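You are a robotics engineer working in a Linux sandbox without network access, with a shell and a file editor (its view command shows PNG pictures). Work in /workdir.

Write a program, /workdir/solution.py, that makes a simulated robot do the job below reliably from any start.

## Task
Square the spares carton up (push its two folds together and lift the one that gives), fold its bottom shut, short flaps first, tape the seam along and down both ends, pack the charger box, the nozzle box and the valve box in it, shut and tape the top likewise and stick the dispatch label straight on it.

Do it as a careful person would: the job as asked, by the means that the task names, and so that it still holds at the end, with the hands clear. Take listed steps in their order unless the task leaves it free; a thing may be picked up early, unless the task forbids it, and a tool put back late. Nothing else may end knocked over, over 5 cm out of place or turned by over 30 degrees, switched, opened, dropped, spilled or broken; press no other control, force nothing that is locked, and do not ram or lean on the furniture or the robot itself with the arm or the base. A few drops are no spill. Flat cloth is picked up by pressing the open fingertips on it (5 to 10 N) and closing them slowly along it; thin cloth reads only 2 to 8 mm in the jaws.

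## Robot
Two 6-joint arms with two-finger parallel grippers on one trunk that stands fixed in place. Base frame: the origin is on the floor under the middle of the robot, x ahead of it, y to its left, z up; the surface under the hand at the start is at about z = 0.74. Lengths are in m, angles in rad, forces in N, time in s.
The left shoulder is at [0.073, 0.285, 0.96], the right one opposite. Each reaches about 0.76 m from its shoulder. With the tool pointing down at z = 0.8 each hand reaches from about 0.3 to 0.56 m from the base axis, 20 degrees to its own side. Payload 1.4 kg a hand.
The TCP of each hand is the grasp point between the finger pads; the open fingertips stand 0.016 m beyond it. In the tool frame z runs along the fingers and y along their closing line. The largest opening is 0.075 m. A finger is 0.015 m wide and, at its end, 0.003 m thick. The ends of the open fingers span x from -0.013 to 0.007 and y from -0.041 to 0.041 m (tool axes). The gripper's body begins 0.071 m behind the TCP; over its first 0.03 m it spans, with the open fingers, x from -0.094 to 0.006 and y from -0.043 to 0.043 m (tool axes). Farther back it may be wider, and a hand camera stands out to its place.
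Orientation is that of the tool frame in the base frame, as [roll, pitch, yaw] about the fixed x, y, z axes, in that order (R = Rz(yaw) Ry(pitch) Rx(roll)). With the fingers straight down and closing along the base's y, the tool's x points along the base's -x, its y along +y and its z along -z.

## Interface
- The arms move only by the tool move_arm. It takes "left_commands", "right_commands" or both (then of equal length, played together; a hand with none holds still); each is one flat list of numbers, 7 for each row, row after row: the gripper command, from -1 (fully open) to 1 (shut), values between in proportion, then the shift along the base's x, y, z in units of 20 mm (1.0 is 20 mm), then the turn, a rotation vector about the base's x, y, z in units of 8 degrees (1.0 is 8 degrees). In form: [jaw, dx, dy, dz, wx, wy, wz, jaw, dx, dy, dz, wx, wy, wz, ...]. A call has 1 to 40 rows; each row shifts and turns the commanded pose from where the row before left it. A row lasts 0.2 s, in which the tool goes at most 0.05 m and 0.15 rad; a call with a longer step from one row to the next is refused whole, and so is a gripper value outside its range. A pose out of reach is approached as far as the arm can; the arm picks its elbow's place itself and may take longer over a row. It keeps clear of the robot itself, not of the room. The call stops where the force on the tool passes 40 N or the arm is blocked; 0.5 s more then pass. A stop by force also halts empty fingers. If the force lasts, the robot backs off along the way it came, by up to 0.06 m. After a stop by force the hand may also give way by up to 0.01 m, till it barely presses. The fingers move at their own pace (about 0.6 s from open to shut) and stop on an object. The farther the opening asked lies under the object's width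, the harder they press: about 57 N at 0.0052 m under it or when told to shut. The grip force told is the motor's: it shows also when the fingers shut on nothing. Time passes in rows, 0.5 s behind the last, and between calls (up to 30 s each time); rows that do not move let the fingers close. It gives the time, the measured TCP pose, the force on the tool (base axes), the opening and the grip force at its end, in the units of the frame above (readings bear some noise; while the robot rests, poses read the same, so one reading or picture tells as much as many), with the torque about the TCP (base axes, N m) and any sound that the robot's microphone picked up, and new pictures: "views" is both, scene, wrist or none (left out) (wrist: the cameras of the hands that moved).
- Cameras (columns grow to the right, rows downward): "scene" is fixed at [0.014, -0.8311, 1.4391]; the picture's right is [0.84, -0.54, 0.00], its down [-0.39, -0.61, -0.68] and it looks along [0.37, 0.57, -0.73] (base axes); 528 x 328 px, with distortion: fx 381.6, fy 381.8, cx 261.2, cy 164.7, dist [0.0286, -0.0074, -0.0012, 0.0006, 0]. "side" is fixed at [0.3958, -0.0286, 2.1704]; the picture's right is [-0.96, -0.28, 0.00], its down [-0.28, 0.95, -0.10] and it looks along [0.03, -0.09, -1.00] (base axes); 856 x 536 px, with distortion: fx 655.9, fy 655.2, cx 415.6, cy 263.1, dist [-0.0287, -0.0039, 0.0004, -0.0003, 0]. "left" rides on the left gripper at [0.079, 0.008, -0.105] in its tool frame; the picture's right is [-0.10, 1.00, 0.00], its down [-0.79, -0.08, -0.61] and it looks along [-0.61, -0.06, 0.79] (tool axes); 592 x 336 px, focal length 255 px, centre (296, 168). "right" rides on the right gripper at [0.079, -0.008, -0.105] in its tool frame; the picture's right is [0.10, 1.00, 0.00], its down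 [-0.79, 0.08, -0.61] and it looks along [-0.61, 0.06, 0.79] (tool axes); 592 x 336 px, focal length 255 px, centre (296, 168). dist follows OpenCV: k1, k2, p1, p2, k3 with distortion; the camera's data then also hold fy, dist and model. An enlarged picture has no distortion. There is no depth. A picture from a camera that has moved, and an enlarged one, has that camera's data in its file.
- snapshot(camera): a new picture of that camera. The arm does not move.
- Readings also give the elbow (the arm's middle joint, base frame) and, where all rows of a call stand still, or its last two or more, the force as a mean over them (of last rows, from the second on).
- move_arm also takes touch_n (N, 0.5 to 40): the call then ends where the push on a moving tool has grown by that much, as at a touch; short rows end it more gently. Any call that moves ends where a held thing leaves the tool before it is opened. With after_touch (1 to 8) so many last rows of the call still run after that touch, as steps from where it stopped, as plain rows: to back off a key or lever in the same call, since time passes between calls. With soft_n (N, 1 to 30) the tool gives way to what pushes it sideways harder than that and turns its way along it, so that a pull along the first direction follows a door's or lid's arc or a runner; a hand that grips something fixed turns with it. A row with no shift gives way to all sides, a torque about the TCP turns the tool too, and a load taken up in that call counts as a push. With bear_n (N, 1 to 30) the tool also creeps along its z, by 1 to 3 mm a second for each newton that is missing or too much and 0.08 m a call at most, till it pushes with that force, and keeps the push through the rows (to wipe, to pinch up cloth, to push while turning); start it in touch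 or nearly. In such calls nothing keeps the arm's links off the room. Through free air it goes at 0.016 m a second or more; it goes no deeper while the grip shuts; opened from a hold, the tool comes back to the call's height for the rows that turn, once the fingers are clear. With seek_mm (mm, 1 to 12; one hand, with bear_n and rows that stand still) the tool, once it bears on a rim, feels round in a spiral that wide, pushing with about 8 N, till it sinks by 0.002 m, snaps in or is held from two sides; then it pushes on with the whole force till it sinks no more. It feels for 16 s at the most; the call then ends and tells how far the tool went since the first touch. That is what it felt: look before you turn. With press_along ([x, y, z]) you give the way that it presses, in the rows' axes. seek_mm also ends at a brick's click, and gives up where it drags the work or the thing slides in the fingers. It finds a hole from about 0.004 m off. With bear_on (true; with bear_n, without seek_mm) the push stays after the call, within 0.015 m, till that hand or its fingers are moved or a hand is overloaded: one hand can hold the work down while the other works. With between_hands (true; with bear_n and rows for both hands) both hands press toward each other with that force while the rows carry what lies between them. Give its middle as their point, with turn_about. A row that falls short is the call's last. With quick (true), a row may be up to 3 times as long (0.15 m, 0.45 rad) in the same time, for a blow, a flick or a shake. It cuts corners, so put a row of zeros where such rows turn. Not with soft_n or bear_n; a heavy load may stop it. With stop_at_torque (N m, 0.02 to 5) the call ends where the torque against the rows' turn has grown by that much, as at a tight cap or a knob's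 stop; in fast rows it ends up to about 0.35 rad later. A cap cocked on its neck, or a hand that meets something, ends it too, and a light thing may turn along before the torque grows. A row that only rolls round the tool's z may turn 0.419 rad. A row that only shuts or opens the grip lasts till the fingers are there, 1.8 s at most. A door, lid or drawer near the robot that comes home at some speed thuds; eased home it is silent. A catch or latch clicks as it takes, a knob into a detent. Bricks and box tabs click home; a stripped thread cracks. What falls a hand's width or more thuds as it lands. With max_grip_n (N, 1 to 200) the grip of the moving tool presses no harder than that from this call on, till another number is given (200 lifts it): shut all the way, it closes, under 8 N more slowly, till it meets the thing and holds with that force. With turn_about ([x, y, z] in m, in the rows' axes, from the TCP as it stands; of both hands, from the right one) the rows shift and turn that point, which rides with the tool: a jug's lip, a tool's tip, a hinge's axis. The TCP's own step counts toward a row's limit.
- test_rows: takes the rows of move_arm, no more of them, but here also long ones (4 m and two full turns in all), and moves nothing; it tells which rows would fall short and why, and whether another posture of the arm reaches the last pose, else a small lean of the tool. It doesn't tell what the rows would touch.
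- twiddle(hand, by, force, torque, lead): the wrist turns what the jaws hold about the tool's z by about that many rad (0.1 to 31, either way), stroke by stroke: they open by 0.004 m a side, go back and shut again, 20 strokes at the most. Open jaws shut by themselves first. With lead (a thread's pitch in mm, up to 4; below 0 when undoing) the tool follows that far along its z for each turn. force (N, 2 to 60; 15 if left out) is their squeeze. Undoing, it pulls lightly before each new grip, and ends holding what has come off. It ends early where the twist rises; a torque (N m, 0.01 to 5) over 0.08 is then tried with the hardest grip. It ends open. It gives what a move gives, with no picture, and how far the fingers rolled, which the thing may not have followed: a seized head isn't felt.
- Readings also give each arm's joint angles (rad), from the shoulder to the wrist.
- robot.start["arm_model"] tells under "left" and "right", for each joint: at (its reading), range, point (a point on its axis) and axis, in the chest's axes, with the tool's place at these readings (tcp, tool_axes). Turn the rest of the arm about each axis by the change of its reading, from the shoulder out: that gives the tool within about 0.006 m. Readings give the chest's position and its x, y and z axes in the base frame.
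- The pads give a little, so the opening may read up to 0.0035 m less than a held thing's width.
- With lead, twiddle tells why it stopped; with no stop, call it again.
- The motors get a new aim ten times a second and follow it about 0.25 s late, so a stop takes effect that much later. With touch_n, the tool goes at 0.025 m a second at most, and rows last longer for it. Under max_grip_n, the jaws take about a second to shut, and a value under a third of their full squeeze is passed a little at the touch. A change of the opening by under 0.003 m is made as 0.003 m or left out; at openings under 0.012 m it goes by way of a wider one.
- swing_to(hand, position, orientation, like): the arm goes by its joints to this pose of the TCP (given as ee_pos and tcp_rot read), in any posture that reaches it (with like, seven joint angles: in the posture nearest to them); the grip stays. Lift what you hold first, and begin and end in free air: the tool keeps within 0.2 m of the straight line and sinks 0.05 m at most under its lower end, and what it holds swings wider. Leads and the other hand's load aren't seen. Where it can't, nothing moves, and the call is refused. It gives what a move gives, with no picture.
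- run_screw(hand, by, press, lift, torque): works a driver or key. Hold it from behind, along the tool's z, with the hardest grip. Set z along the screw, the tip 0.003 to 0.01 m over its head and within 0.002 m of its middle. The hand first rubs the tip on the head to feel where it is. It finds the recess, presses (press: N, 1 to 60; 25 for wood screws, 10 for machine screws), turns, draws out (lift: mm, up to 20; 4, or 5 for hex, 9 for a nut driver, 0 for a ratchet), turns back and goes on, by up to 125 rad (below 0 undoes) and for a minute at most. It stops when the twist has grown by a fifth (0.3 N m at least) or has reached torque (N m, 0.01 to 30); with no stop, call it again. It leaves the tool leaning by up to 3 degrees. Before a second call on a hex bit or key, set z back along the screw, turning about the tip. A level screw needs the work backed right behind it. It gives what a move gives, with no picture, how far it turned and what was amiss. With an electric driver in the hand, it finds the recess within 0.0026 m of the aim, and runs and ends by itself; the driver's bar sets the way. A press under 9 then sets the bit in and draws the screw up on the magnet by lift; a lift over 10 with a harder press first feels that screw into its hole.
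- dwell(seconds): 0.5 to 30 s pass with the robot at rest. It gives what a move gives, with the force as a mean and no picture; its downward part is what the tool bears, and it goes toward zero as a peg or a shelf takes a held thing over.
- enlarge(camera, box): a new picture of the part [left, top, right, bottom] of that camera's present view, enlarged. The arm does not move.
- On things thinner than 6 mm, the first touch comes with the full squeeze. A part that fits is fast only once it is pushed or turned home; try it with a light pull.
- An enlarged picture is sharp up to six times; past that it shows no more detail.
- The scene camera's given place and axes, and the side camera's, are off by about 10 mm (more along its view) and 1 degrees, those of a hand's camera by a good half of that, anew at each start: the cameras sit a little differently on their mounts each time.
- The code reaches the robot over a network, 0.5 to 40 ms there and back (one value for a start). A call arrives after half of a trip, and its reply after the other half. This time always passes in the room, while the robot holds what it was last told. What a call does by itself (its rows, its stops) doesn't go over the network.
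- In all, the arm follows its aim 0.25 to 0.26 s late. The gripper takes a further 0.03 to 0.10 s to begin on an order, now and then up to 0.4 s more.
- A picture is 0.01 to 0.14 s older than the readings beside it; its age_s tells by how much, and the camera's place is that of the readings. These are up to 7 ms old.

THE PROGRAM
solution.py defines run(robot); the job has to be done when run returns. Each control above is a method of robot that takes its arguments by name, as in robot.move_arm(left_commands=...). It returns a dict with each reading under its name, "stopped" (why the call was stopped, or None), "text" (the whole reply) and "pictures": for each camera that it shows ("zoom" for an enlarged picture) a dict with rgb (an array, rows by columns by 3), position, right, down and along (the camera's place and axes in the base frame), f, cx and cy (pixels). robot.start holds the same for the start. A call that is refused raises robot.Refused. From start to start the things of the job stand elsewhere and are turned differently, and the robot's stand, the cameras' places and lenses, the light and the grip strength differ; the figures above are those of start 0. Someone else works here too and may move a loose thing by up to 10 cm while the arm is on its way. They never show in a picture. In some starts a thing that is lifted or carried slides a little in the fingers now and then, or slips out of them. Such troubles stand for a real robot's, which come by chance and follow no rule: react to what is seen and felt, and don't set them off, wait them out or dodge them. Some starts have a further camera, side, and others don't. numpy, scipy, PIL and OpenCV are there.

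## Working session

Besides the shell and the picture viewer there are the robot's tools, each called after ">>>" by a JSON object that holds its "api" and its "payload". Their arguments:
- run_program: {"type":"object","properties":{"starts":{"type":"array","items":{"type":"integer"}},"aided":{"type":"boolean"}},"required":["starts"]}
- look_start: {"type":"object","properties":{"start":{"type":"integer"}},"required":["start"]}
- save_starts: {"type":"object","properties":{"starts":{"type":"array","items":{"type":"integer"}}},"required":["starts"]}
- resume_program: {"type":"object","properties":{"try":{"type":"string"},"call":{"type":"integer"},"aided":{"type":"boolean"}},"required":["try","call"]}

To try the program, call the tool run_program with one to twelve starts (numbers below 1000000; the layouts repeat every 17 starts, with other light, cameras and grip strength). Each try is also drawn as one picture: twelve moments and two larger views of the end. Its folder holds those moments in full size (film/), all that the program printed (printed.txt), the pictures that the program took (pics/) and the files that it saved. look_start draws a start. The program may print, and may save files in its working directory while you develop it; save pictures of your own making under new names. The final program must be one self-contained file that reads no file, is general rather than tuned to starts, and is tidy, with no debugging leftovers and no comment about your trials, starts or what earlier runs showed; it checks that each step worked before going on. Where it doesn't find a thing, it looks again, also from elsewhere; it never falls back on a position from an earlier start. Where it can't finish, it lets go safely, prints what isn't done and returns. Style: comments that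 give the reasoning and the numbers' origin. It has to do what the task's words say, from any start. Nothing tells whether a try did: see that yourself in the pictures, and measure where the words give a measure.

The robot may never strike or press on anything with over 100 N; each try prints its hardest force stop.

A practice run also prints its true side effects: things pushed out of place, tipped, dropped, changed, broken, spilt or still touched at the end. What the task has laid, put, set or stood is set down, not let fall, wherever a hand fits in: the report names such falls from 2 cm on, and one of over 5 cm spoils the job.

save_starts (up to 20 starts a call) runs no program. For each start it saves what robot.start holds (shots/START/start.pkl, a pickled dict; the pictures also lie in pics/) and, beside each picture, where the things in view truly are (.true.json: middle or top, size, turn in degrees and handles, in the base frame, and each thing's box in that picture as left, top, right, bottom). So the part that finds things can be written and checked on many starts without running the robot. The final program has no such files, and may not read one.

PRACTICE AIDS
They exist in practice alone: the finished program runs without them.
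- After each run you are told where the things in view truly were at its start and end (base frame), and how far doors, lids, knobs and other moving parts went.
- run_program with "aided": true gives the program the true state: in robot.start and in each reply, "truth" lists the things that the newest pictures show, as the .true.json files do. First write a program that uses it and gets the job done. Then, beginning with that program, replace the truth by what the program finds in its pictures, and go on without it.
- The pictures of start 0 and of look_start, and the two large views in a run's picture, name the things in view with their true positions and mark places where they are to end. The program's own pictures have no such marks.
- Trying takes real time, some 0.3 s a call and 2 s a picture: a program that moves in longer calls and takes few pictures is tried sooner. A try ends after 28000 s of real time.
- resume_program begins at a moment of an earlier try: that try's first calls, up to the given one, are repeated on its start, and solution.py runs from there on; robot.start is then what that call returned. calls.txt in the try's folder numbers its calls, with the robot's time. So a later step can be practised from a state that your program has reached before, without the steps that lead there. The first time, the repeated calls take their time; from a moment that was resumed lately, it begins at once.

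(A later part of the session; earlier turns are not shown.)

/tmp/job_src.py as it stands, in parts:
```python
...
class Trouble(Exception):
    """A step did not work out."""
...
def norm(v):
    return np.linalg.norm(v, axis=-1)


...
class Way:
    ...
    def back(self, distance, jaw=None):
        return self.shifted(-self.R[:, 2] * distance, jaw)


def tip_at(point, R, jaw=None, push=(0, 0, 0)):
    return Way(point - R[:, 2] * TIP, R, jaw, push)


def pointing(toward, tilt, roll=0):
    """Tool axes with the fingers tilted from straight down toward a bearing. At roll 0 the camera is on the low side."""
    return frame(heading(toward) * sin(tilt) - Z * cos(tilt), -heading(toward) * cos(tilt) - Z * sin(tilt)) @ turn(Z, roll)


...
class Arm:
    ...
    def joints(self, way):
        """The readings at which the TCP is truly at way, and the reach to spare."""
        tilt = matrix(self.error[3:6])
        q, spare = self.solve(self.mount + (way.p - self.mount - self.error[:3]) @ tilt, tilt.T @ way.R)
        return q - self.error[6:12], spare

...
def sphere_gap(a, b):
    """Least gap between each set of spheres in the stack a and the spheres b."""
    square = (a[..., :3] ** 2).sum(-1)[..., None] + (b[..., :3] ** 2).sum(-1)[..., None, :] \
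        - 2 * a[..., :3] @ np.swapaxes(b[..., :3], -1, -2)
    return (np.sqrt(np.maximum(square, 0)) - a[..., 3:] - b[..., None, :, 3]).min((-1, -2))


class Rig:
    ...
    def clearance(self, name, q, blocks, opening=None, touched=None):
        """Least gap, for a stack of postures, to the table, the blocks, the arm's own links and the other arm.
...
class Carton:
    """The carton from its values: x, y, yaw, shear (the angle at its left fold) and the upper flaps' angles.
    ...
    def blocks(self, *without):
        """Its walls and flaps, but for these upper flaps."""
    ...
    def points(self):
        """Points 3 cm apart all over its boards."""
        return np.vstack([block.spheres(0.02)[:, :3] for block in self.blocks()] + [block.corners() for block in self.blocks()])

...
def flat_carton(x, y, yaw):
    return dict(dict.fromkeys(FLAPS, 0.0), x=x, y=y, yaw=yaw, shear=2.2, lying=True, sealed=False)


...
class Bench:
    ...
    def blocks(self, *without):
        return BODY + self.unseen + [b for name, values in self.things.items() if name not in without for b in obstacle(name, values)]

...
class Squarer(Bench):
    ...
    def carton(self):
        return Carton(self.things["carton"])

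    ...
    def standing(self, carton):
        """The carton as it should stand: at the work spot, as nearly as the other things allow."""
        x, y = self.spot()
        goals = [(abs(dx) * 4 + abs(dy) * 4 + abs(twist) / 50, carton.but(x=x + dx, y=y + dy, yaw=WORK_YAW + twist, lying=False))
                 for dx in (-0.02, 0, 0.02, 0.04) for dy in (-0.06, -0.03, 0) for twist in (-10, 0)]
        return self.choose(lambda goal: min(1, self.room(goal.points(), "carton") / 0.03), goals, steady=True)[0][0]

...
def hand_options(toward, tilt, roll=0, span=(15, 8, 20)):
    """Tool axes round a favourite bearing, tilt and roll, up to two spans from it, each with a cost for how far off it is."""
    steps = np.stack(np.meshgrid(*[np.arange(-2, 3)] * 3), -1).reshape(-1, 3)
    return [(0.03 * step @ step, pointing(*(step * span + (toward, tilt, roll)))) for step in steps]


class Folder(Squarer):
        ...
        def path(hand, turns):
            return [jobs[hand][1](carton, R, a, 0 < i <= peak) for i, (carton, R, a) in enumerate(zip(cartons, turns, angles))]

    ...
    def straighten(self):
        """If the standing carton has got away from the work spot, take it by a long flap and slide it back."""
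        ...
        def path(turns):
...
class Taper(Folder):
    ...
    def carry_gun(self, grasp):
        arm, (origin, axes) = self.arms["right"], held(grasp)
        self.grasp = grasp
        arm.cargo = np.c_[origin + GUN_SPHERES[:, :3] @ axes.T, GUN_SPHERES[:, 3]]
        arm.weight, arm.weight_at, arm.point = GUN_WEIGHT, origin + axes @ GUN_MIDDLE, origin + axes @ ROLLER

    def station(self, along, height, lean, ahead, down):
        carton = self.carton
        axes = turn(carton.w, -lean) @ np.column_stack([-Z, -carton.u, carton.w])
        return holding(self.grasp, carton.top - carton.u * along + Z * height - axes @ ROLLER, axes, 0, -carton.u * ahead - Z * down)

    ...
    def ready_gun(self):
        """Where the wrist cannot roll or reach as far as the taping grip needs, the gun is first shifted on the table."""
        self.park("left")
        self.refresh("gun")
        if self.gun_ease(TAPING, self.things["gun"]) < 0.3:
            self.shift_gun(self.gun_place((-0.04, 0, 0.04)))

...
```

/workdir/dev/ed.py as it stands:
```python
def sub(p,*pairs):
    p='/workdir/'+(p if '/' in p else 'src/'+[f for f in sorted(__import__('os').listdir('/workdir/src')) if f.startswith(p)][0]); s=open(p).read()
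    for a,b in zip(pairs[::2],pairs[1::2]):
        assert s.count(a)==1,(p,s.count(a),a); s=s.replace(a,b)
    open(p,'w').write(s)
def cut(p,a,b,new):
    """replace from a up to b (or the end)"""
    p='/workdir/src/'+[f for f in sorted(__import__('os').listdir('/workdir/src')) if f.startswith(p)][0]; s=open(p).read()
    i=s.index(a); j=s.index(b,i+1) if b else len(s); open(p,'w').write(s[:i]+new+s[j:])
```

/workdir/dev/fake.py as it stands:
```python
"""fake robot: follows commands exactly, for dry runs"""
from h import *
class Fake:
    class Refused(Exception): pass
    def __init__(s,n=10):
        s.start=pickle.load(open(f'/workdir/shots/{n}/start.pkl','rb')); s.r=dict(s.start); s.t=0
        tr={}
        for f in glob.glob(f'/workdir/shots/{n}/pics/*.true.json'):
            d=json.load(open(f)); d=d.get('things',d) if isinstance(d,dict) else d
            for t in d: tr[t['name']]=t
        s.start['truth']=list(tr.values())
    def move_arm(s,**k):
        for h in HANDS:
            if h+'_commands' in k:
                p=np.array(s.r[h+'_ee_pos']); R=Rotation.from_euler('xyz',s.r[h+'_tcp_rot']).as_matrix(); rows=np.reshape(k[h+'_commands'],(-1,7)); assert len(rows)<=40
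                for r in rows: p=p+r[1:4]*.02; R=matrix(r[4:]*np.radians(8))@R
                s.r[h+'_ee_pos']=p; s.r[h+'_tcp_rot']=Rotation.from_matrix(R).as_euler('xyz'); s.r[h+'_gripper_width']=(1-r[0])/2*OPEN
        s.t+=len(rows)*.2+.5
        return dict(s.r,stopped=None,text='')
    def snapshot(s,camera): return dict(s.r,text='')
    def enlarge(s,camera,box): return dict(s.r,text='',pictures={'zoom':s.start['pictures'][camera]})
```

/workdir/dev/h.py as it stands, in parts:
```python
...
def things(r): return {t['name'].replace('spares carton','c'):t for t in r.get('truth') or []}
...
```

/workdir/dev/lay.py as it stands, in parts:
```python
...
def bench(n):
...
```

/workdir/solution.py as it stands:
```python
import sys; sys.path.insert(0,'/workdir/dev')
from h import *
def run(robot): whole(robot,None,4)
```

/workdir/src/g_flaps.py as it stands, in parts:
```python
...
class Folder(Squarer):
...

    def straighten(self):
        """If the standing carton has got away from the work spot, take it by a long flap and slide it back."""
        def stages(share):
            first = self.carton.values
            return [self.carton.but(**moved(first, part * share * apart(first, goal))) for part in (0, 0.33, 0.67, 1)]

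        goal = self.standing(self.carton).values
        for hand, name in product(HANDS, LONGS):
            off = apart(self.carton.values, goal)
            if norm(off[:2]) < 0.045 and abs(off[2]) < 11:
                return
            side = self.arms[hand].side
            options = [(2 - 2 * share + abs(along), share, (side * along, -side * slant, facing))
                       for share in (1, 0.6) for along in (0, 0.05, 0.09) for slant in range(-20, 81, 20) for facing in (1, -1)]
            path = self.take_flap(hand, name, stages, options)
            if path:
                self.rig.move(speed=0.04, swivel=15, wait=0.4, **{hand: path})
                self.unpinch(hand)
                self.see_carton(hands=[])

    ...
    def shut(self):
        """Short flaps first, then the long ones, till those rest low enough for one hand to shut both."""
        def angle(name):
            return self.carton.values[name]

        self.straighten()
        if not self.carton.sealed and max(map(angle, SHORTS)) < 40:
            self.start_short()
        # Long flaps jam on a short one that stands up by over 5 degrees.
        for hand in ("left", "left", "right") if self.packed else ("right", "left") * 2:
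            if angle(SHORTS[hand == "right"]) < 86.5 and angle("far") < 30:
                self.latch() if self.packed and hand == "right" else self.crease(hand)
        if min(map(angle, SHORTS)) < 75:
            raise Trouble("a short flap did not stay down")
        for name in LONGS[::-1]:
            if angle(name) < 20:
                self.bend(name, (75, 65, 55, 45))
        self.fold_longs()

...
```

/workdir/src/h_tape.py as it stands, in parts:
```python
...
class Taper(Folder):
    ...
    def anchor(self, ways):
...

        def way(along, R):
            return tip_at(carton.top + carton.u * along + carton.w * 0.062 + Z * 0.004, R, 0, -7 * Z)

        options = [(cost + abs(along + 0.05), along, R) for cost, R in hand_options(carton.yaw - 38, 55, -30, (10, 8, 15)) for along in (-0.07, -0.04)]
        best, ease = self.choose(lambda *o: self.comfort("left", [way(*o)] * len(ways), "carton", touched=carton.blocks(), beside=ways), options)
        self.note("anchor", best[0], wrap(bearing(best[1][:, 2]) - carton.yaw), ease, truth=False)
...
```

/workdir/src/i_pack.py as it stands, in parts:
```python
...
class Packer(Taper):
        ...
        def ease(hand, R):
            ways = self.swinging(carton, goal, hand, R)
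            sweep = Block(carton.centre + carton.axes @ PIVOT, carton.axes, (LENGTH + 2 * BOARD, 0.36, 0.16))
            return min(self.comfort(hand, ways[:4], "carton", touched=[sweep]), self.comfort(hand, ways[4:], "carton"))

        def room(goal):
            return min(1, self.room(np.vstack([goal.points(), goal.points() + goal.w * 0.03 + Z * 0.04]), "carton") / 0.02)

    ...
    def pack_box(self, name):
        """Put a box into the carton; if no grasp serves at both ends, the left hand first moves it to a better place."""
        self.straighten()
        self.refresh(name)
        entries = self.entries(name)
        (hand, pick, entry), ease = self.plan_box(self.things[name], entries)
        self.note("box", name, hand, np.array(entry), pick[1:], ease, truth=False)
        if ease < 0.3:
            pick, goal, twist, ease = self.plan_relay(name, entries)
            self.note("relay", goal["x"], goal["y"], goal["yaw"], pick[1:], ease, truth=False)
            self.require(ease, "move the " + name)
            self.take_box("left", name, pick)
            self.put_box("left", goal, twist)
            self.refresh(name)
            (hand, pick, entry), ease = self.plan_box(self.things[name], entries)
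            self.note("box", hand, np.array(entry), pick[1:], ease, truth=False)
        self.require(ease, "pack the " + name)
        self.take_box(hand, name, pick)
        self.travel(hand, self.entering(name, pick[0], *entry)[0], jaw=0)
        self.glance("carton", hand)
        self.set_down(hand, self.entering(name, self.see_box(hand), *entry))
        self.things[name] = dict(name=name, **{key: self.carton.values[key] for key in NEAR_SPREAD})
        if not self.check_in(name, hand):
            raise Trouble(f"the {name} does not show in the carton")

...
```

```bash
cd /workdir && cat dev/lay.py; grep -n "def spot" -A22 src/f_square.py; grep -n "def standing" -A10 src/f_square.py; grep -n "def whole" -A45 dev/h.py; grep -n "def load_state\|def restore\|def dump" -A14 dev/h.py
```

```text
"""a bench for layout n with everything where it truly is"""
from fake import *
TR=pickle.load(open('/workdir/dev/truths17.pkl','rb'))
EDGES=pickle.load(open('/workdir/dev/edges.pkl','rb')) if os.path.exists('/workdir/dev/edges.pkl') else {}
def bench(n):
    f=Fake(n); d=Dev(f); b=Top(d); T=TR[n]; b.unseen=[]; b.table_edges=EDGES.get(n,np.array([[-1.,0,.22],[0,1,-.4]]))
    v=lambda k,dy=0,**o:dict(x=T[k]['centre'][0],y=T[k]['centre'][1],yaw=wrap(T[k]['yaw']+dy),**o)
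    b.things['feeder']=v('dispatch label',90)
    b.things['leaflet']=v('carton leaflet',90) if 'carton leaflet' in T else dict(x=.82,y=-.25,yaw=0)
    b.things['gun']=v('red tape gun') if 'red tape gun' in T else dict(x=.52,y=-.6,yaw=10)
    for k,dy in(('charger box',0),('nozzle box',0),('valve box',90)): b.things[k]=v(k,dy,name=k)
    c=v('c') if 'c' in T else dict(x=.45,y=-.17,yaw=-90); u=heading(c['yaw'])
    b.things['carton']=flat_carton(c['x']+.085*u[0],c['y']+.085*u[1],c['yaw'])
    for a in b.arms.values(): a.q=PARKED.copy()
    b.rig.restart(False)
    for hd,a in b.arms.items(): p,R=a.chain(a.q)[:2]; f.r[hd+'_ee_pos']=p; f.r[hd+'_tcp_rot']=Rotation.from_matrix(R).as_euler('xyz')
    return b,d
17:    def spot(self):
18-        """Where both arms work best: 0.4 m out and 0.2 m to the right, if the table's edge and the leaflet allow."""
19-        front = leaflet_front(self.things["leaflet"]).corners()[:, 0].min()
20-        return next((x for x in np.arange(min(0.40, front - 0.17), 0.5, 0.005) if self.on_table(vec(x, -0.2)) > 0.12), 0.5), -0.2
21-
22-    def see_carton(self, *variants, hands=HANDS):
23-        """Fit the carton anew from all cameras; these hands go where they see it well, and if need be both do."""
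24-        middle, give = self.carton.centre, 10 * (not self.carton.sealed and self.carton.shear > 10)
25-        for hands, count in ((hands, 1), (HANDS, 3)):
26-            views = [view for hand in hands for view in self.look(hand, middle, 0.36, count)]
27-            views += [self.snap(hand) for hand in HANDS if hand not in hands] + self.zooms(middle, 0.3)
28-            if self.refit("carton", views, *variants, shear=give) and (count > 1 or self.carton.lying or not any(map(self.hidden.get, LONGS))):
29-                self.maybe = []
30-                return
31-        raise Trouble("the carton is not as it should be")
32-
33-    def pushes(self, goal):
34-        """Straight pushes on the lying carton's outline [(start, direction, length)], those first that bring it nearest to goal.
35-
36-        It slides as a plate whose friction acts 0.14 m from its middle; the fingertip holds within 30 degrees of square."""
37-        carton, arm_of_friction = self.carton, 0.14
38-        flat = carton.shear < 10
39-        half = vec(LENGTH / 2 + WIDTH / 2 * flat + BOARD, LONG_WALL / 2 + FLAP, 0)
258:    def standing(self, carton):
259-        """The carton as it should stand: at the work spot, as nearly as the other things allow."""
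260-        x, y = self.spot()
261-        goals = [(abs(dx) * 4 + abs(dy) * 4 + abs(twist) / 50, carton.but(x=x + dx, y=y + dy, yaw=WORK_YAW + twist, lying=False))
262-                 for dx in (-0.02, 0, 0.02, 0.04) for dy in (-0.06, -0.03, 0) for twist in (-10, 0)]
263-        return self.choose(lambda goal: min(1, self.room(goal.points(), "carton") / 0.03), goals, steady=True)[0][0]
264-
265-    def plan_rearing(self, carton):
266-        """The place to stand the tube at and the grip that suit it best, and how well they do."""
267-        goal = self.standing(carton)
268-        grips = [(abs(along + 0.04) * 3 + abs(slant - 58) / 100 + lead / 100, along, slant, lead)
165:def whole(robot,state=None,limit=4):
166-    """the whole job, with logs; gives up after so many recoveries"""
167-    if state: b,d=restore(robot,state+'.pkl')
168-    else: d=Dev(robot); b=Top(d)
169-    count=[0]; ts=Job.take_stock; sv=Bench.survey
170-    def take_stock(s):
171-        count[0]+=1
172-        if count[0]>limit: raise KeyboardInterrupt
173-        ts(s); d.log('RECOVERED'); dump(s)
174-    def survey(s): sv(s); d.log(compare(s,d.T),np.round(s.spot(),3),np.round(list(s.gains.values()),2)[:,::2].ravel())
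175-    Job.take_stock=take_stock; Bench.survey=survey
176-    try:
177-        b.work(b.next_step); left=b.finish(); d.log('END',left,compare(b,d.T,'gun'))
178-    except KeyboardInterrupt: d.log('GAVE UP')
179-    except Exception: d.log('CRASH',traceback.format_exc()[-900:])
180-    d.log('cpu %.0f'%time.process_time())
181-PEEK=[0]
182-def note_peek(b,tag):
183-    if INRUN and PEEK[0]:
184-        a=b.arms['left']; b.snap('left'); b.zooms(a.tip(),.06); b.rig.robot.log(tag,np.round(a.miss()*1e3),a.width)
185-Bench.note_peek=note_peek
30:def dump(b,name=None):
31-    r=b.rig.robot; b.rig.robot=None
32-    for v in b.first.values(): v.maps={}
33-    try: pickle.dump((b.__dict__,r.n,r.T),open(name or f'state_{r.n}.pkl','wb'))
34-    finally: b.rig.robot=r
35-def old(b):
36-    c=b.things['carton']; [b.__dict__.setdefault(k,v) for k,v in dict(hidden={},whim=0.,stuck=0,rubbed=False,label=None,packed=[],taped=0,maybe=[],gun_home=None,gun_left=None,taken=None).items()]; b.taken=b.taken if b.taken and len(b.taken)==4 else None
37-    if 'table_edges' not in b.__dict__: b.table_edges=np.array([[-1.,0,b.table_edge],[0,1,-.4]])
38-    if 'gains' not in b.__dict__:
39-        b.gains={k:np.ones(3) for k in b.errors}
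40-        for v in b.first.values(): v.gains=b.gains
41-    if 'rests' in c: r=c.pop('rests'); c.update(lying=r=='lying',sealed=r=='base')
42:def restore(robot,name):
43-    D,n,T=pickle.load(open(name if name[0]=='/' else '/workdir/runs/'+name,'rb')); b=Top.__new__(Top); b.__dict__.update(D)
44-    [a.__dict__.setdefault('unsure',False) for a in b.arms.values()]
45-    old(b); d=Dev(robot,n); d.T=dict(T,**d.T); b.rig.robot=d; b.rig.read(robot.start); return b,d
46-def begin(robot):
47-    """a bench after its survey, from the cache if this start was surveyed before"""
48-    d=Dev(robot); b=Top(d); f='/workdir/dev/cache/'+hashlib.md5(np.round(robot.start['pictures']['scene']['position'],4).tobytes()).hexdigest()[:8]+'.pkl'
49-    if os.path.exists(f):
50-        b.things,e,b.table_edges,T=pickle.load(open(f,'rb')); b.unseen=[]; old(b); d.T=dict(T,**d.T)
51-        for k in e: b.errors[k][:]=e[k]
52-    else:
53-        b.survey(); pickle.dump((b.things,b.errors,b.table_edges,d.T),open(f,'wb')); d.log(compare(b,d.T),b.spot())
54-    return b,d
55-JLOG=[]
56-_call=Rig.call
```

```bash
cd /workdir && cat > dev/anch.py <<'E'
from lay import *
b,d=bench(14); R_=b.arms['right']; L_=b.arms['left']
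import collections
b.carry_gun(TAPING)
opts=[(al,w,az,ti,ro) for al in(-.1,-.07,-.04) for w in(.062,.075) for az in range(-78,3,10) for ti in range(20,81,10) for ro in range(-90,61,30)]
tab={}
for x,y,yaw in [(.40,-.2,-65),(.40,-.2,-72),(.43,-.195,-70),(.44,-.2,-62),(.37,-.2,-70),(.40,-.24,-70),(.40,-.17,-70),(.43,-.2,-76)]:
    c=Carton(dict(flat_carton(x,y,yaw),lying=False,shear=89,**dict.fromkeys(FLAPS,90.))); b.things['carton']=c.values
    ways=[b.station(*s) for s in DOWN_THE_END+CUTTING]; bulk=R_.bulk(ways).reshape(-1,4); bl=c.blocks()
    bulk=bulk[norm(bulk[:,:3]-c.top)<.5]; bulk=bulk[np.unique(np.round(bulk/.006),axis=0,return_index=True)[1]]
    W=[tip_at(c.top+c.u*al+c.w*w+Z*.004,pointing(yaw+az,ti,ro),0,-7*Z) for al,w,az,ti,ro in opts]
    q,sp=map(np.array,zip(*map(L_.joints,W))); je=L_.ease(q,sp)/.3; res=np.full(len(W),-9.); det={}
    for i in np.flatnonzero(je>0):
        g=b.rig.clearance('left',q[i:i+1],b.blocks('carton'),0,bl)[0]/.015
        if g<-.3: continue
        bt=(sphere_gap(L_.bulk([W[i]]),bulk)[0]-.015)/.015
        res[i]=min(je[i],g,bt); det[i]=(je[i],g,bt)
    tab[x,y,yaw]=res
    print((x,y,yaw),'right ease %.2f'%min(R_.ease(*R_.joints(w))/.3 for w in ways))
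    for i in np.argsort(-res)[:3]: print('   ',opts[i],np.round(det[i],2))
M=np.array(list(tab.values()))
for i in np.argsort(-np.minimum(M,.8).mean(0))[:6]: print(opts[i],np.round(M[:,i],1))
E
cd dev && time python anch.py; grep -n "WORK_YAW =" ../src/*.py
```

```text
(0.4, -0.2, -65) right ease 0.94
    (-0.1, 0.075, -28, 70, -30) [0.94 1.78 1.01]
    (-0.1, 0.075, -28, 60, -30) [1.4  2.02 0.85]
    (-0.1, 0.075, -28, 80, -30) [0.58 1.57 0.79]
(0.4, -0.2, -72) right ease 0.77
    (-0.1, 0.075, -38, 70, 30) [ 0.31  1.8  -0.41]
    (-0.1, 0.075, -28, 70, -30) [ 0.61  1.78 -0.47]
    (-0.1, 0.075, -28, 60, -30) [ 1.13  2.02 -0.54]
(0.43, -0.195, -70) right ease 1.07
    (-0.1, 0.075, -38, 70, 30) [ 0.31  1.8  -0.64]
    (-0.1, 0.075, -28, 70, -30) [ 0.61  1.78 -0.66]
    (-0.1, 0.075, -38, 60, 30) [ 0.9   2.04 -0.92]
(0.44, -0.2, -62) right ease 1.11
    (-0.1, 0.075, -28, 70, -30) [1.   1.78 0.96]
    (-0.1, 0.075, -28, 60, -30) [1.44 2.02 0.85]
    (-0.1, 0.075, -28, 80, -30) [0.65 1.57 0.76]
(0.37, -0.2, -70) right ease 0.55
    (-0.1, 0.075, -28, 70, -30) [0.77 1.78 0.49]
    (-0.1, 0.062, -38, 70, 0) [0.45 1.57 0.42]
    (-0.1, 0.075, -28, 60, -30) [1.26 2.02 0.33]
(0.4, -0.24, -70) right ease 0.89
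    (-0.1, 0.075, -28, 70, -30) [0.86 1.78 0.22]
    (-0.1, 0.062, -38, 70, 0) [0.52 1.57 0.01]
    (-0.1, 0.075, -28, 80, -30) [ 0.5   1.57 -0.07]
(0.4, -0.17, -70) right ease 0.77
    (-0.1, 0.075, -28, 60, -30) [ 1.1   2.02 -0.05]
    (-0.1, 0.075, -38, 70, 30) [ 0.29  1.8  -0.07]
    (-0.1, 0.062, -38, 70, 0) [ 0.31  1.57 -0.18]
(0.43, -0.2, -76) right ease 0.90
    (-0.1, 0.075, -18, 60, -60) [ 1.03  1.93 -2.35]
    (-0.1, 0.075, -18, 70, -60) [ 0.74  1.71 -2.36]
    (-0.1, 0.075, -28, 70, 0) [ 0.43  1.9  -2.41]
(-0.1, 0.075, -28, 70, -30) [ 0.9 -0.5 -0.7  1.   0.5  0.2 -0.2 -2.7]
(-0.1, 0.075, -28, 60, -30) [ 0.9 -0.5 -1.2  0.8  0.3 -0.3 -0.  -4.3]
(-0.1, 0.075, -28, 70, 0) [ 0.3 -0.9 -1.1  0.3 -0.1 -0.2 -0.6 -2.4]
(-0.1, 0.062, -28, 70, -30) [ 0.5 -1.  -1.2  0.5  0.  -0.3 -0.7 -2.5]
(-0.1, 0.075, -38, 70, 30) [-0.1 -0.4 -0.6 -0.1 -0.1 -0.1 -0.1 -3.4]
(-0.1, 0.062, -28, 60, -30) [ 0.2 -0.8 -1.2  0.2  0.2 -0.4 -0.4 -3.4]
../src/f_square.py:7:WORK_YAW = -62          # with the seam at this bearing, the right arm can take the gun over both ends
real	0m28.783s
user	0m24.168s
sys	0m4.507s
```

```bash
cd /workdir && for s in 091_start12 091_start14 091_start0 091_start5 091_start7 091_start11; do echo $s $(grep -h "see_carton" runs/$s/log.txt | head -14 | sed -E 's/^\[([0-9]+) .* x ([0-9.]+) y ([-0-9.]+) yaw ([-0-9]+) shear.*/\1:\2,\3,\4/' | cut -c1-26 | tr '\n' ' '); done
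cat > dev/anch2.py <<'E'
from lay import *
for n in range(17):
    b,d=bench(n); g=b.standing(b.carton.but(shear=90,lying=False)); print(n,np.round([g.values['x'],g.values['y'],g.yaw],3),'room %.3f'%b.room(g.points(),'carton'),end='; ')
E
cd dev; python anch2.py
```

```text
091_start12 77:0.443,-0.301,-35 86:0.413,-0.252,-65 95:0.376,-0.268,-82 104:0.416,-0.274,-89 138:0.410,-0.300,-86 167:0.398,-0.214,-63 204:0.415,-0.197,-71 240:0.417,-0.197,-72 286:0.420,-0.193,-71 334:0.422,-0.195,-70 379:0.422,-0.194,-70 397:0.427,-0.195,-70 414:0.432,-0.195,-70 446:0.431,-0.195,-70
091_start14 78:0.440,-0.209,-84 112:0.439,-0.315,-83 133:0.380,-0.209,-63 151:0.390,-0.199,-69 187:0.388,-0.196,-68 232:0.391,-0.194,-69 284:0.391,-0.192,-68 329:0.394,-0.195,-70 347:0.394,-0.197,-70 364:0.396,-0.196,-71 397:0.396,-0.197,-71 478:0.394,-0.197,-70 530:0.394,-0.197,-70 582:0.394,-0.197,-70
091_start0 90:0.420,-0.330,-85 124:0.414,-0.297,-85 145:0.377,-0.272,-58 163:0.384,-0.268,-62 199:0.384,-0.265,-61 246:0.386,-0.266,-62 296:0.388,-0.264,-63 343:0.391,-0.270,-65 361:0.377,-0.250,-64 378:0.382,-0.255,-65 412:0.379,-0.257,-63 574:0.440,-0.231,-72 595:0.383,-0.269,-64 645:0.392,-0.218,-64
091_start5 101:0.450,-0.196,-73 122:0.380,-0.201,-62 140:0.378,-0.197,-62 176:0.371,-0.187,-62 221:0.369,-0.192,-64 272:0.372,-0.192,-64 317:0.372,-0.193,-64 335:0.373,-0.194,-63 352:0.372,-0.194,-64 388:0.372,-0.196,-63 536:0.441,-0.196,-71 557:0.392,-0.214,-63 655:0.388,-0.216,-63 795:0.388,-0.218,-63
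091_start7 96:0.387,-0.221,-75 105:0.389,-0.247,-77 115:0.389,-0.273,-84 124:0.412,-0.277,-88 133:0.415,-0.276,-85 167:0.409,-0.237,-84 188:0.385,-0.194,-63 206:0.390,-0.184,-64 242:0.389,-0.170,-65 287:0.391,-0.171,-66 333:0.396,-0.173,-66 378:0.399,-0.171,-68 396:0.399,-0.172,-67 413:0.402,-0.171,-68
091_start11 102:0.356,-0.177,-95 123:0.379,-0.194,-63 141:0.391,-0.183,-69 177:0.385,-0.176,-68 222:0.387,-0.173,-66 273:0.390,-0.174,-67 318:0.392,-0.171,-67 367:0.392,-0.169,-67 385:0.391,-0.169,-68 402:0.390,-0.168,-68 436:0.389,-0.169,-68 582:0.439,-0.196,-73 [610 816s] see_carton cart 625:0.388,-0.212,-63
0 [  0.417  -0.23  -62.   ] room 0.034; 1 [  0.4  -0.2 -62. ] room 0.075; 2 [  0.4  -0.2 -62. ] room 0.063; 3 [  0.435  -0.2   -62.   ] room 0.105; 4 [  0.4  -0.2 -62. ] room 0.097; 5 [  0.4  -0.2 -62. ] room 0.097; 6 [  0.4  -0.2 -62. ] room 0.033; 7 [  0.385  -0.2   -62.   ] room 0.040; 8 [  0.366  -0.2   -62.   ] room 0.064; 9 [  0.43  -0.2  -62.  ] room 0.032; 10 [  0.4  -0.2 -62. ] room 0.097; 11 [  0.4  -0.2 -62. ] room 0.072; 12 [  0.4  -0.2 -62. ] room 0.040; 13 [  0.4  -0.2 -62. ] room 0.097; 14 [  0.4  -0.2 -62. ] room 0.097; 15 [  0.4  -0.2 -62. ] room 0.084; 16 [  0.425  -0.2   -62.   ] room 0.116; 
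```

```bash
cd /workdir && cat > /tmp/e.py <<'E'
import sys; sys.path.insert(0,'dev')
from ed import *
sub('h','''        def way(along, R):
            return tip_at(carton.top + carton.u * along + carton.w * 0.062 + Z * 0.004, R, 0, -7 * Z)

        options = [(cost + abs(along + 0.05), along, R) for cost, R in hand_options(carton.yaw - 38, 55, -30, (10, 8, 15)) for along in (-0.07, -0.04)]
''','''        def way(place, R):
            return tip_at(carton.top + carton.axes @ vec(*place, 0.004), R, 0, -7 * Z)

        options = [(cost + extra, place, R) for cost, R in hand_options(carton.yaw - 33, 58, -30, (10, 8, 15))
                   for extra, place in ((0, (-0.07, 0.062)), (0.1, (-0.095, 0.062)), (0.25, (-0.098, 0.072)))]
''','''        self.straighten()
        self.ready_gun()
''','''        self.straighten(11 if self.carton.sealed else 7)
        self.ready_gun()
''')
sub('g','''    def straighten(self):
        """If the standing carton has got away from the work spot, take it by a long flap and slide it back."""
''','''    def straighten(self, twist=11):
        """If the standing carton has got away from the work spot, or has turned by over twist, take it by a long flap and slide it back."""
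''','''abs(off[2]) < 11:''','''abs(off[2]) < twist:''',
'''            raise Trouble("a short flap did not stay down")
''','''            raise Trouble("a short flap did not stay down")
        if not self.carton.sealed:
            self.straighten(4.5)        # over the tall tube, the arms will pass each other closely in taping
''')
E
python /tmp/e.py; dev/G 091_start7 606 796 200 | grep -v "refresh\|see_carton" | cut -c1-210
```

```text
606 DONE stand_up 1 
612 box charger box left [0.045 48 1 10 0 ] (0, -12) -0.739 
612 relay 0.29 0.215 -70 (165, 12) 0.967 
617 glance charger box x 0.206 y 0.174 yaw -97 (0.81 112) | cha 0,3,0(0.81 112)
621 take [-0.004 -0 0 ] | sh 88 b 90,-,-,90 t 1,1.4,-1,1.0 0.462,-0.169,0.792 yaw -64 
622 trouble: the charger box was ed ['work:2757', 'attempt:2741', 'pack_box:2422', 'take_box:2374']
648 RECOVERED
654 box charger box left [0.045 48 1 10 0 ] (0, -12) -0.734 
654 relay 0.29 0.215 -70 (165, 12) 1 
659 glance charger box x 0.202 y 0.169 yaw -107 (0.76 108) | cha 1,3,0(0.76 108)
662 trouble: a move was stopped: stopped in row 3 (left hand): the force on the tool passed its limit at 40 N (the readings are from after the stop); the commanded ['pack_box:2422', 'take_box:2371', 'move
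689 RECOVERED
695 box charger box left [0.045 48 1 10 0 ] (0, -12) -0.839 
695 relay 0.29 0.215 -70 (165, 12) 1 
700 glance charger box x 0.201 y 0.169 yaw -106 (0.75 102) | cha 1,3,-0(0.75 102)
704 take [-0.004 0.001 0.001] | sh 88 b 90,-,-,90 t 1,1.4,-1,1.0 0.462,-0.169,0.792 yaw -64 
705 trouble: the charger box was ed ['work:2757', 'attempt:2741', 'pack_box:2422', 'take_box:2374']
731 RECOVERED
737 box charger box left [0.045 48 1 4 -8 ] (0, -12) -1.018 
737 relay 0.29 0.215 -100 (165, 0) 0.873 
742 glance charger box x 0.197 y 0.166 yaw -115 (0.77 110) | cha 2,4,-0(0.77 110)
746 take [-0.001 0 -0 ] | sh 88 b 90,-,-,90 t 1,1.4,-1,1.0 0.462,-0.169,0.792 yaw -64 
753 held slid [-9 1 15] turned [0 -24 0] (0.62 65) | vs truth [2 6 -11]
757 down [0.003 0.005 -0.012] | sh 88 b 90,-,-,90 t 1,1.4,-1,1.0 0.462,-0.169,0.792 yaw -64 | l [3 5 -12] [0 2 2]
760 open [0.008 0.005 -0.02 ] | sh 88 b 90,-,-,90 t 1,1.4,-1,1.0 0.462,-0.169,0.792 yaw -64 
767 box left [0.045 48 1 4 -8 ] (0, 0) 1.0 
771 glance charger box x 0.297 y 0.225 yaw -100 (0.67 91) | cha 4,0,1(0.67 91)
775 take [-0.003 0.001 -0 ] | sh 88 b 90,-,-,90 t 1,1.4,-1,1.0 0.462,-0.169,0.792 yaw -64 
782 glance carton 4 -1 near 0 far -4 x 0.395 y -0.204 yaw -63 shear 88 sealed 1 (0.43 118) | sh 88 b -,90,90,90 t 1,1.4,-1,1.0 0.462,-0.169,0.792 yaw -64
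785 held slid [1 1 6] turned [0 -3 1] (0.70 71) | vs truth [14 1 2]
789 down [-0.002 0.005 -0.008] | sh 88 b 90,90,90,90 t -,1.3,-1,1.0 0.459,-0.164,0.792 yaw -64 | l [-2 5 -8] [0 0 -3]
792 open [-0.002 0.007 -0.01 ] | sh 88 b 90,90,90,90 t -,1.3,-1,0 0.458,-0.164,0.792 yaw -65 
796 inside charger box 0.48172924 
796 DONE pack_box charger box 1 
```

```bash
cd /workdir && sed -n '1,29p;55,164p' dev/h.py | cut -c1-260; cat dev/build.py
```

```text
"""dev harness: builds src/*.py into the module job, logs, pickles"""
import os
os.environ.setdefault('OPENBLAS_NUM_THREADS','1'); os.environ.setdefault('OMP_NUM_THREADS','1')
import sys,glob,pickle,time,types,json,traceback,hashlib
SRC=''.join(open(f).read() for f in sorted(glob.glob('/workdir/src/*.py')))
INRUN='/runs/' in os.getcwd()
path=os.path.abspath('job_src.txt') if INRUN else '/tmp/job_src.py'
open(path,'w').write(SRC)
job=types.ModuleType('job'); sys.modules['job']=job; exec(compile(SRC,path,'exec'),job.__dict__)
from job import *
cv2.setNumThreads(1)
np.set_printoptions(precision=3,suppress=True,linewidth=220,legacy='1.25')
Top=[c for c in job.__dict__.values() if isinstance(c,type) and issubclass(c,Bench)][-1]
def things(r): return {t['name'].replace('spares carton','c'):t for t in r.get('truth') or []}
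VERBOSE=[0]; DEV=[]
class Dev:
    """wraps the robot: counts calls, keeps the truth, logs"""
    def __init__(s,robot,n=0):
        s.robot=robot; s.start=robot.start; s.Refused=robot.Refused; s.n=n; s.T=things(robot.start); s.fresh=set(s.T); s.t=robot.start.get('time_s',0); s.f=open('log.txt','w') if INRUN else sys.stdout; s.last=robot.start; DEV.append(s)
    def log(s,*a): print(f'[{s.n} {s.t:.0f}s]',*a,file=s.f); s.f.flush()
    def __getattr__(s,name):
        def call(**k):
            r=getattr(s.robot,name)(**k); s.n+=1; s.t=r.get('time_s',s.t); s.last=r
            if name in('snapshot','enlarge'): t=things(r); s.T.update(t); s.fresh=set(t)
            x=[l[:90] for l in r['text'].split('\n') if l.lower().startswith(('heard','sound'))]+[l[:5]+l[l.find('(row'):][:110] for l in r['text'].split('\n') if 'out of reach' in l]
            if VERBOSE[0] and name=='move_arm': s.log([l for l in r['text'].split('\n') if not l.startswith(('left_','right_','time_s','chest'))])
            if x: s.log('  ',x)
            return r
        return call
JLOG=[]
_call=Rig.call
def call(r,control,**k):
    o=_call(r,control,**k)
    if control=='move_arm' and INRUN:
        for a in r.arms.values():
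            if a.name+'_commands' in k: JLOG.append((r.robot.n,a.name,a.solve(*a.command)[0],a.q,a.aim,a.drift.copy(),a.bias.copy(),a.push,a.weight,sys._getframe(2).f_code.co_name))
        if len(JLOG)%20<2: pickle.dump(JLOG,open('joints.pkl','wb'))
    return o
Rig.call=call
def cstr(T,fresh=None):
    g=lambda n:(T['c '+n]['now'] if 'c '+n in T and (fresh is None or 'c '+n in fresh) else None)
    f=lambda v:'-' if v is None else '%.0f'%v if abs(v)>9 or abs(v)<1 else '%.1f'%v
    t=T.get('c') if fresh is None or 'c' in fresh else None
    sh=[v for v in(g('left wall'),g('right wall')) if v is not None]
    o='sh '+f(sh[0] if sh else None)
    for e in('bottom','top'): o+=' %s '%e[0]+','.join(f(g(f'{k} {e} flap')) for k in('left','right','front','back'))
    if t: o+=' wall(%.3f,%.3f,%.3f) yaw %.0f tilt %.0f'%(*t['centre'],t['yaw'],t['tilt'])
    return o
def note(b,*a,truth=True):
    d=b.rig.robot; o=''
    if a[0]=='DONE' and INRUN: dump(b)
    if truth and INRUN and d.start.get('truth') is not None:
        d.snapshot(camera='side' if 'side' in b.first else 'scene'); o=cstr(d.T,d.fresh)
    d.log(*[round(x,3) if isinstance(x,float) else x for x in a],'|',o,'|',*['%s miss%s felt%s'%(h[0],np.round(r.miss()*1e3).astype(int),np.round(r.felt()).astype(int)) for h,r in b.arms.items() if r.push.any()])
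Bench.note=note
def vstr(f): return ' '.join('%s %s'%(k,('%.3f' if k in'xy' else '%.0f')%v) for k,v in f.items() if isinstance(v,(int,float)) and v)+' (%.2f %d)'%(getattr(f,'support',0),getattr(f,'count',0))
_refit=Bench.refit
def refit(b,name,views,*a,**k):
    old=b.things[name]; ok=_refit(b,name,views,*a,**k); f=b.things[name]; d=b.rig.robot; who=sys._getframe(1).f_code.co_name
    if who=='glance' and (name!=sys._getframe(1).f_locals['target']) and np.hypot(f['x']-old['x'],f['y']-old['y'])<.008: return ok
    d.log(who,name,vstr(f) if ok else 'NOT FOUND','|',cstr(d.T,d.fresh) if name=='carton' else compare(b,d.T,name))
    if INRUN:
        for v in views: v.maps={}
        pickle.dump((name,old,f,views,d.T),open(f'fit_{d.n}{name[0]}.pkl','wb'))
    return ok
Bench.refit=refit
def compare(b,T,only=None):
    o=[]
    for n,tn,dy,per in(('gun','red tape gun',0,360),('feeder','dispatch label',90,360),('leaflet','carton leaflet',90,360),('charger box',0,0,180),('nozzle box',0,0,180),('valve box',0,90,180)):
        t=T.get(tn or n); v=b.things.get(n)
        if only and n!=only: continue
        if t and v: o.append('%s %d,%d,%.0f(%.2f %d)'%(n[:3],(v['x']-t['centre'][0])*1e3,(v['y']-t['centre'][1])*1e3,wrap(v['yaw']-t['yaw']-dy,per),getattr(v,'support',0),getattr(v,'count',0)))
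        elif not v: o.append(n[:3]+' MISSING')
    return ' '.join(o)
def steps(b,d,*names):
    """run steps, saving the state after each"""
    try:
        for n in names:
            getattr(b,n)() if isinstance(n,str) else n(); dump(b); d.log('DONE',n if isinstance(n,str) else '')
    finally: d.log('cpu %.0f'%time.process_time())
def why(b,hand,ways,*without,touched=(),beside=None):
    a=b.arms[hand]; o=[]
    for i,w in enumerate(ways):
        q,sp=a.joints(w); m=np.minimum(q-RANGE[:,0],RANGE[:,1]-q)-vec(0,0,0,0,.25,0); S=a.spheres(q,ways[0].jaw)
        body=np.delete(S,15+np.flatnonzero(hand_spheres(0)[:,2]>TIP-.04),axis=0)
        g={n:min(k.gap(S).min() for k in obstacle(n,v)) for n,v in b.things.items() if n not in without}
        g.update(table=(body[:,2]-body[:,3]).min()-TABLE,self=sphere_gap(S[15:],S[:9]),body=min(k.gap(S[3:]).min() for k in BODY))
        if len(touched): g['touched']=min(k.gap(body).min() for k in touched)
        if beside: ot=b.arms[HANDS[hand=='left']]; bw=beside[min(i,len(beside)-1)]; g['arm']=sphere_gap(S,ot.spheres(ot.joints(bw)[0],beside[0].jaw))
        n=min(g,key=g.get); o.append('J%d %.2f%s %s %d'%(m.argmin()+1,m.min(),' reach %.3f'%sp if sp<.03 else '',n[:5],g[n]*1e3))
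    return ' | '.join(o)

_init=Trouble.__init__
def tinit(s,*a):
    _init(s,*a)
    if DEV: DEV[-1].log('trouble:',str(a[0])[:150],[f'{f.name}:{f.lineno}' for f in traceback.extract_stack()[:-1] if 'job_src' in f.filename][-4:])
Trouble.__init__=tinit

SPLIT=[0]
_move=Rig.move
def move(r,speed=.1,swivel=35,rate=20,wait=0,**ways):
    n=max(len(w) if isinstance(w,list) else 1 for w in ways.values())
    if not SPLIT[0] or n==1: return _move(r,speed,swivel,rate,wait,**ways)
    ways={k:w if isinstance(w,list) else [w] for k,w in ways.items()}
    for i in range(n):
        _move(r,speed,swivel,rate,wait*(i==n-1),**{k:w[min(i,len(w)-1)] for k,w in ways.items()}); SPLIT[0].note('  .',i)
Rig.move=move

def note_gun(b,f,views,hand):
    d=b.rig.robot; p,R,_=b.arms[hand].true(); o,a=held(f); n=min([n for n in ('red tape gun',*BOXES) if n in d.T],key=lambda n:norm(d.T[n]['centre']-p),default=None); t=d.T.get(n)
    d.log('held slid',np.round(f['slid']*1e3),'turned',np.round(np.degrees(f['turned'])),'(%.2f %d)'%(f.support,f.count),'| vs truth',np.round((p+R@o-t['centre'])*1e3) if t and n in d.fresh else '-')
    if INRUN:
        for v in views: v.maps={}
        pickle.dump((f,views,d.T),open(f'gun_{d.n}.pkl','wb'))
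Bench.note_gun=note_gun
def note_crash(b,e):
    if not isinstance(e,Trouble): b.rig.robot.log('CRASH',traceback.format_exc()[-700:])
Bench.note_crash=note_crash
_att=Job.attempt
def attempt(b,step,*a):
    t=b.taped; ok=_att(b,step,*a)
    if ok and step.__name__ not in('check_hold','get_clear','put_back','take_stock'): b.note('DONE',step.__name__,*a,t,truth=False)
    return ok
Job.attempt=attempt
def peek(b,tag):
    d=b.rig.robot
    if INRUN:
        v=b.first['side' if 'side' in b.first else 'scene']; b.zooms(b.carton.top+Z*.02,.13); t=d.T.get('dispatch label') or {}
        d.log(tag,t.get('centre'),t.get('yaw'),t.get('tilt'),t.get('foot_top_z'),cstr(d.T,d.fresh)[-42:],*[np.round(a.miss()*1e3) for a in b.arms.values()])
Bench.peek=peek
_post=Arm.posture; BENT=[0]
def posture(a,way):
    q=_post(a,way); t=np.degrees(norm(rotvec(a.true(q)[1]@way.R.T)))
    if t>BENT[0]+2.5 and DEV:
        BENT[0]=t; DEV[-1].log('bent',a.name,round(t),'J%d'%(np.argmin(np.minimum(q-RANGE[:,0],RANGE[:,1]-q)-vec(0,0,0,0,.1,0))+1),[f.name for f in traceback.extract_stack()[:-1] if 'job_src' in f.filename][-3:-1])
    if t<.5 and a.name==getattr(Arm,'last',None): BENT[0]=0
    if t>=.5: Arm.last=a.name
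    return q
Arm.posture=posture
"""src/*.py without the notes -> /workdir/final.py (and solution.py with -s)"""
import glob,re,sys,ast
s=open('/workdir/dev/head.txt').read()+''.join(open(f).read() for f in sorted(glob.glob('/workdir/src/*.py')))
s=re.sub(r'(?m)^ *self\.note\w*\(.*\n','',s); ast.parse(s)
open('/workdir/final.py','w').write(s)
if '-s' in sys.argv: open('/workdir/solution.py','w').write(s)
print(s.count('\n'),'lines')
```

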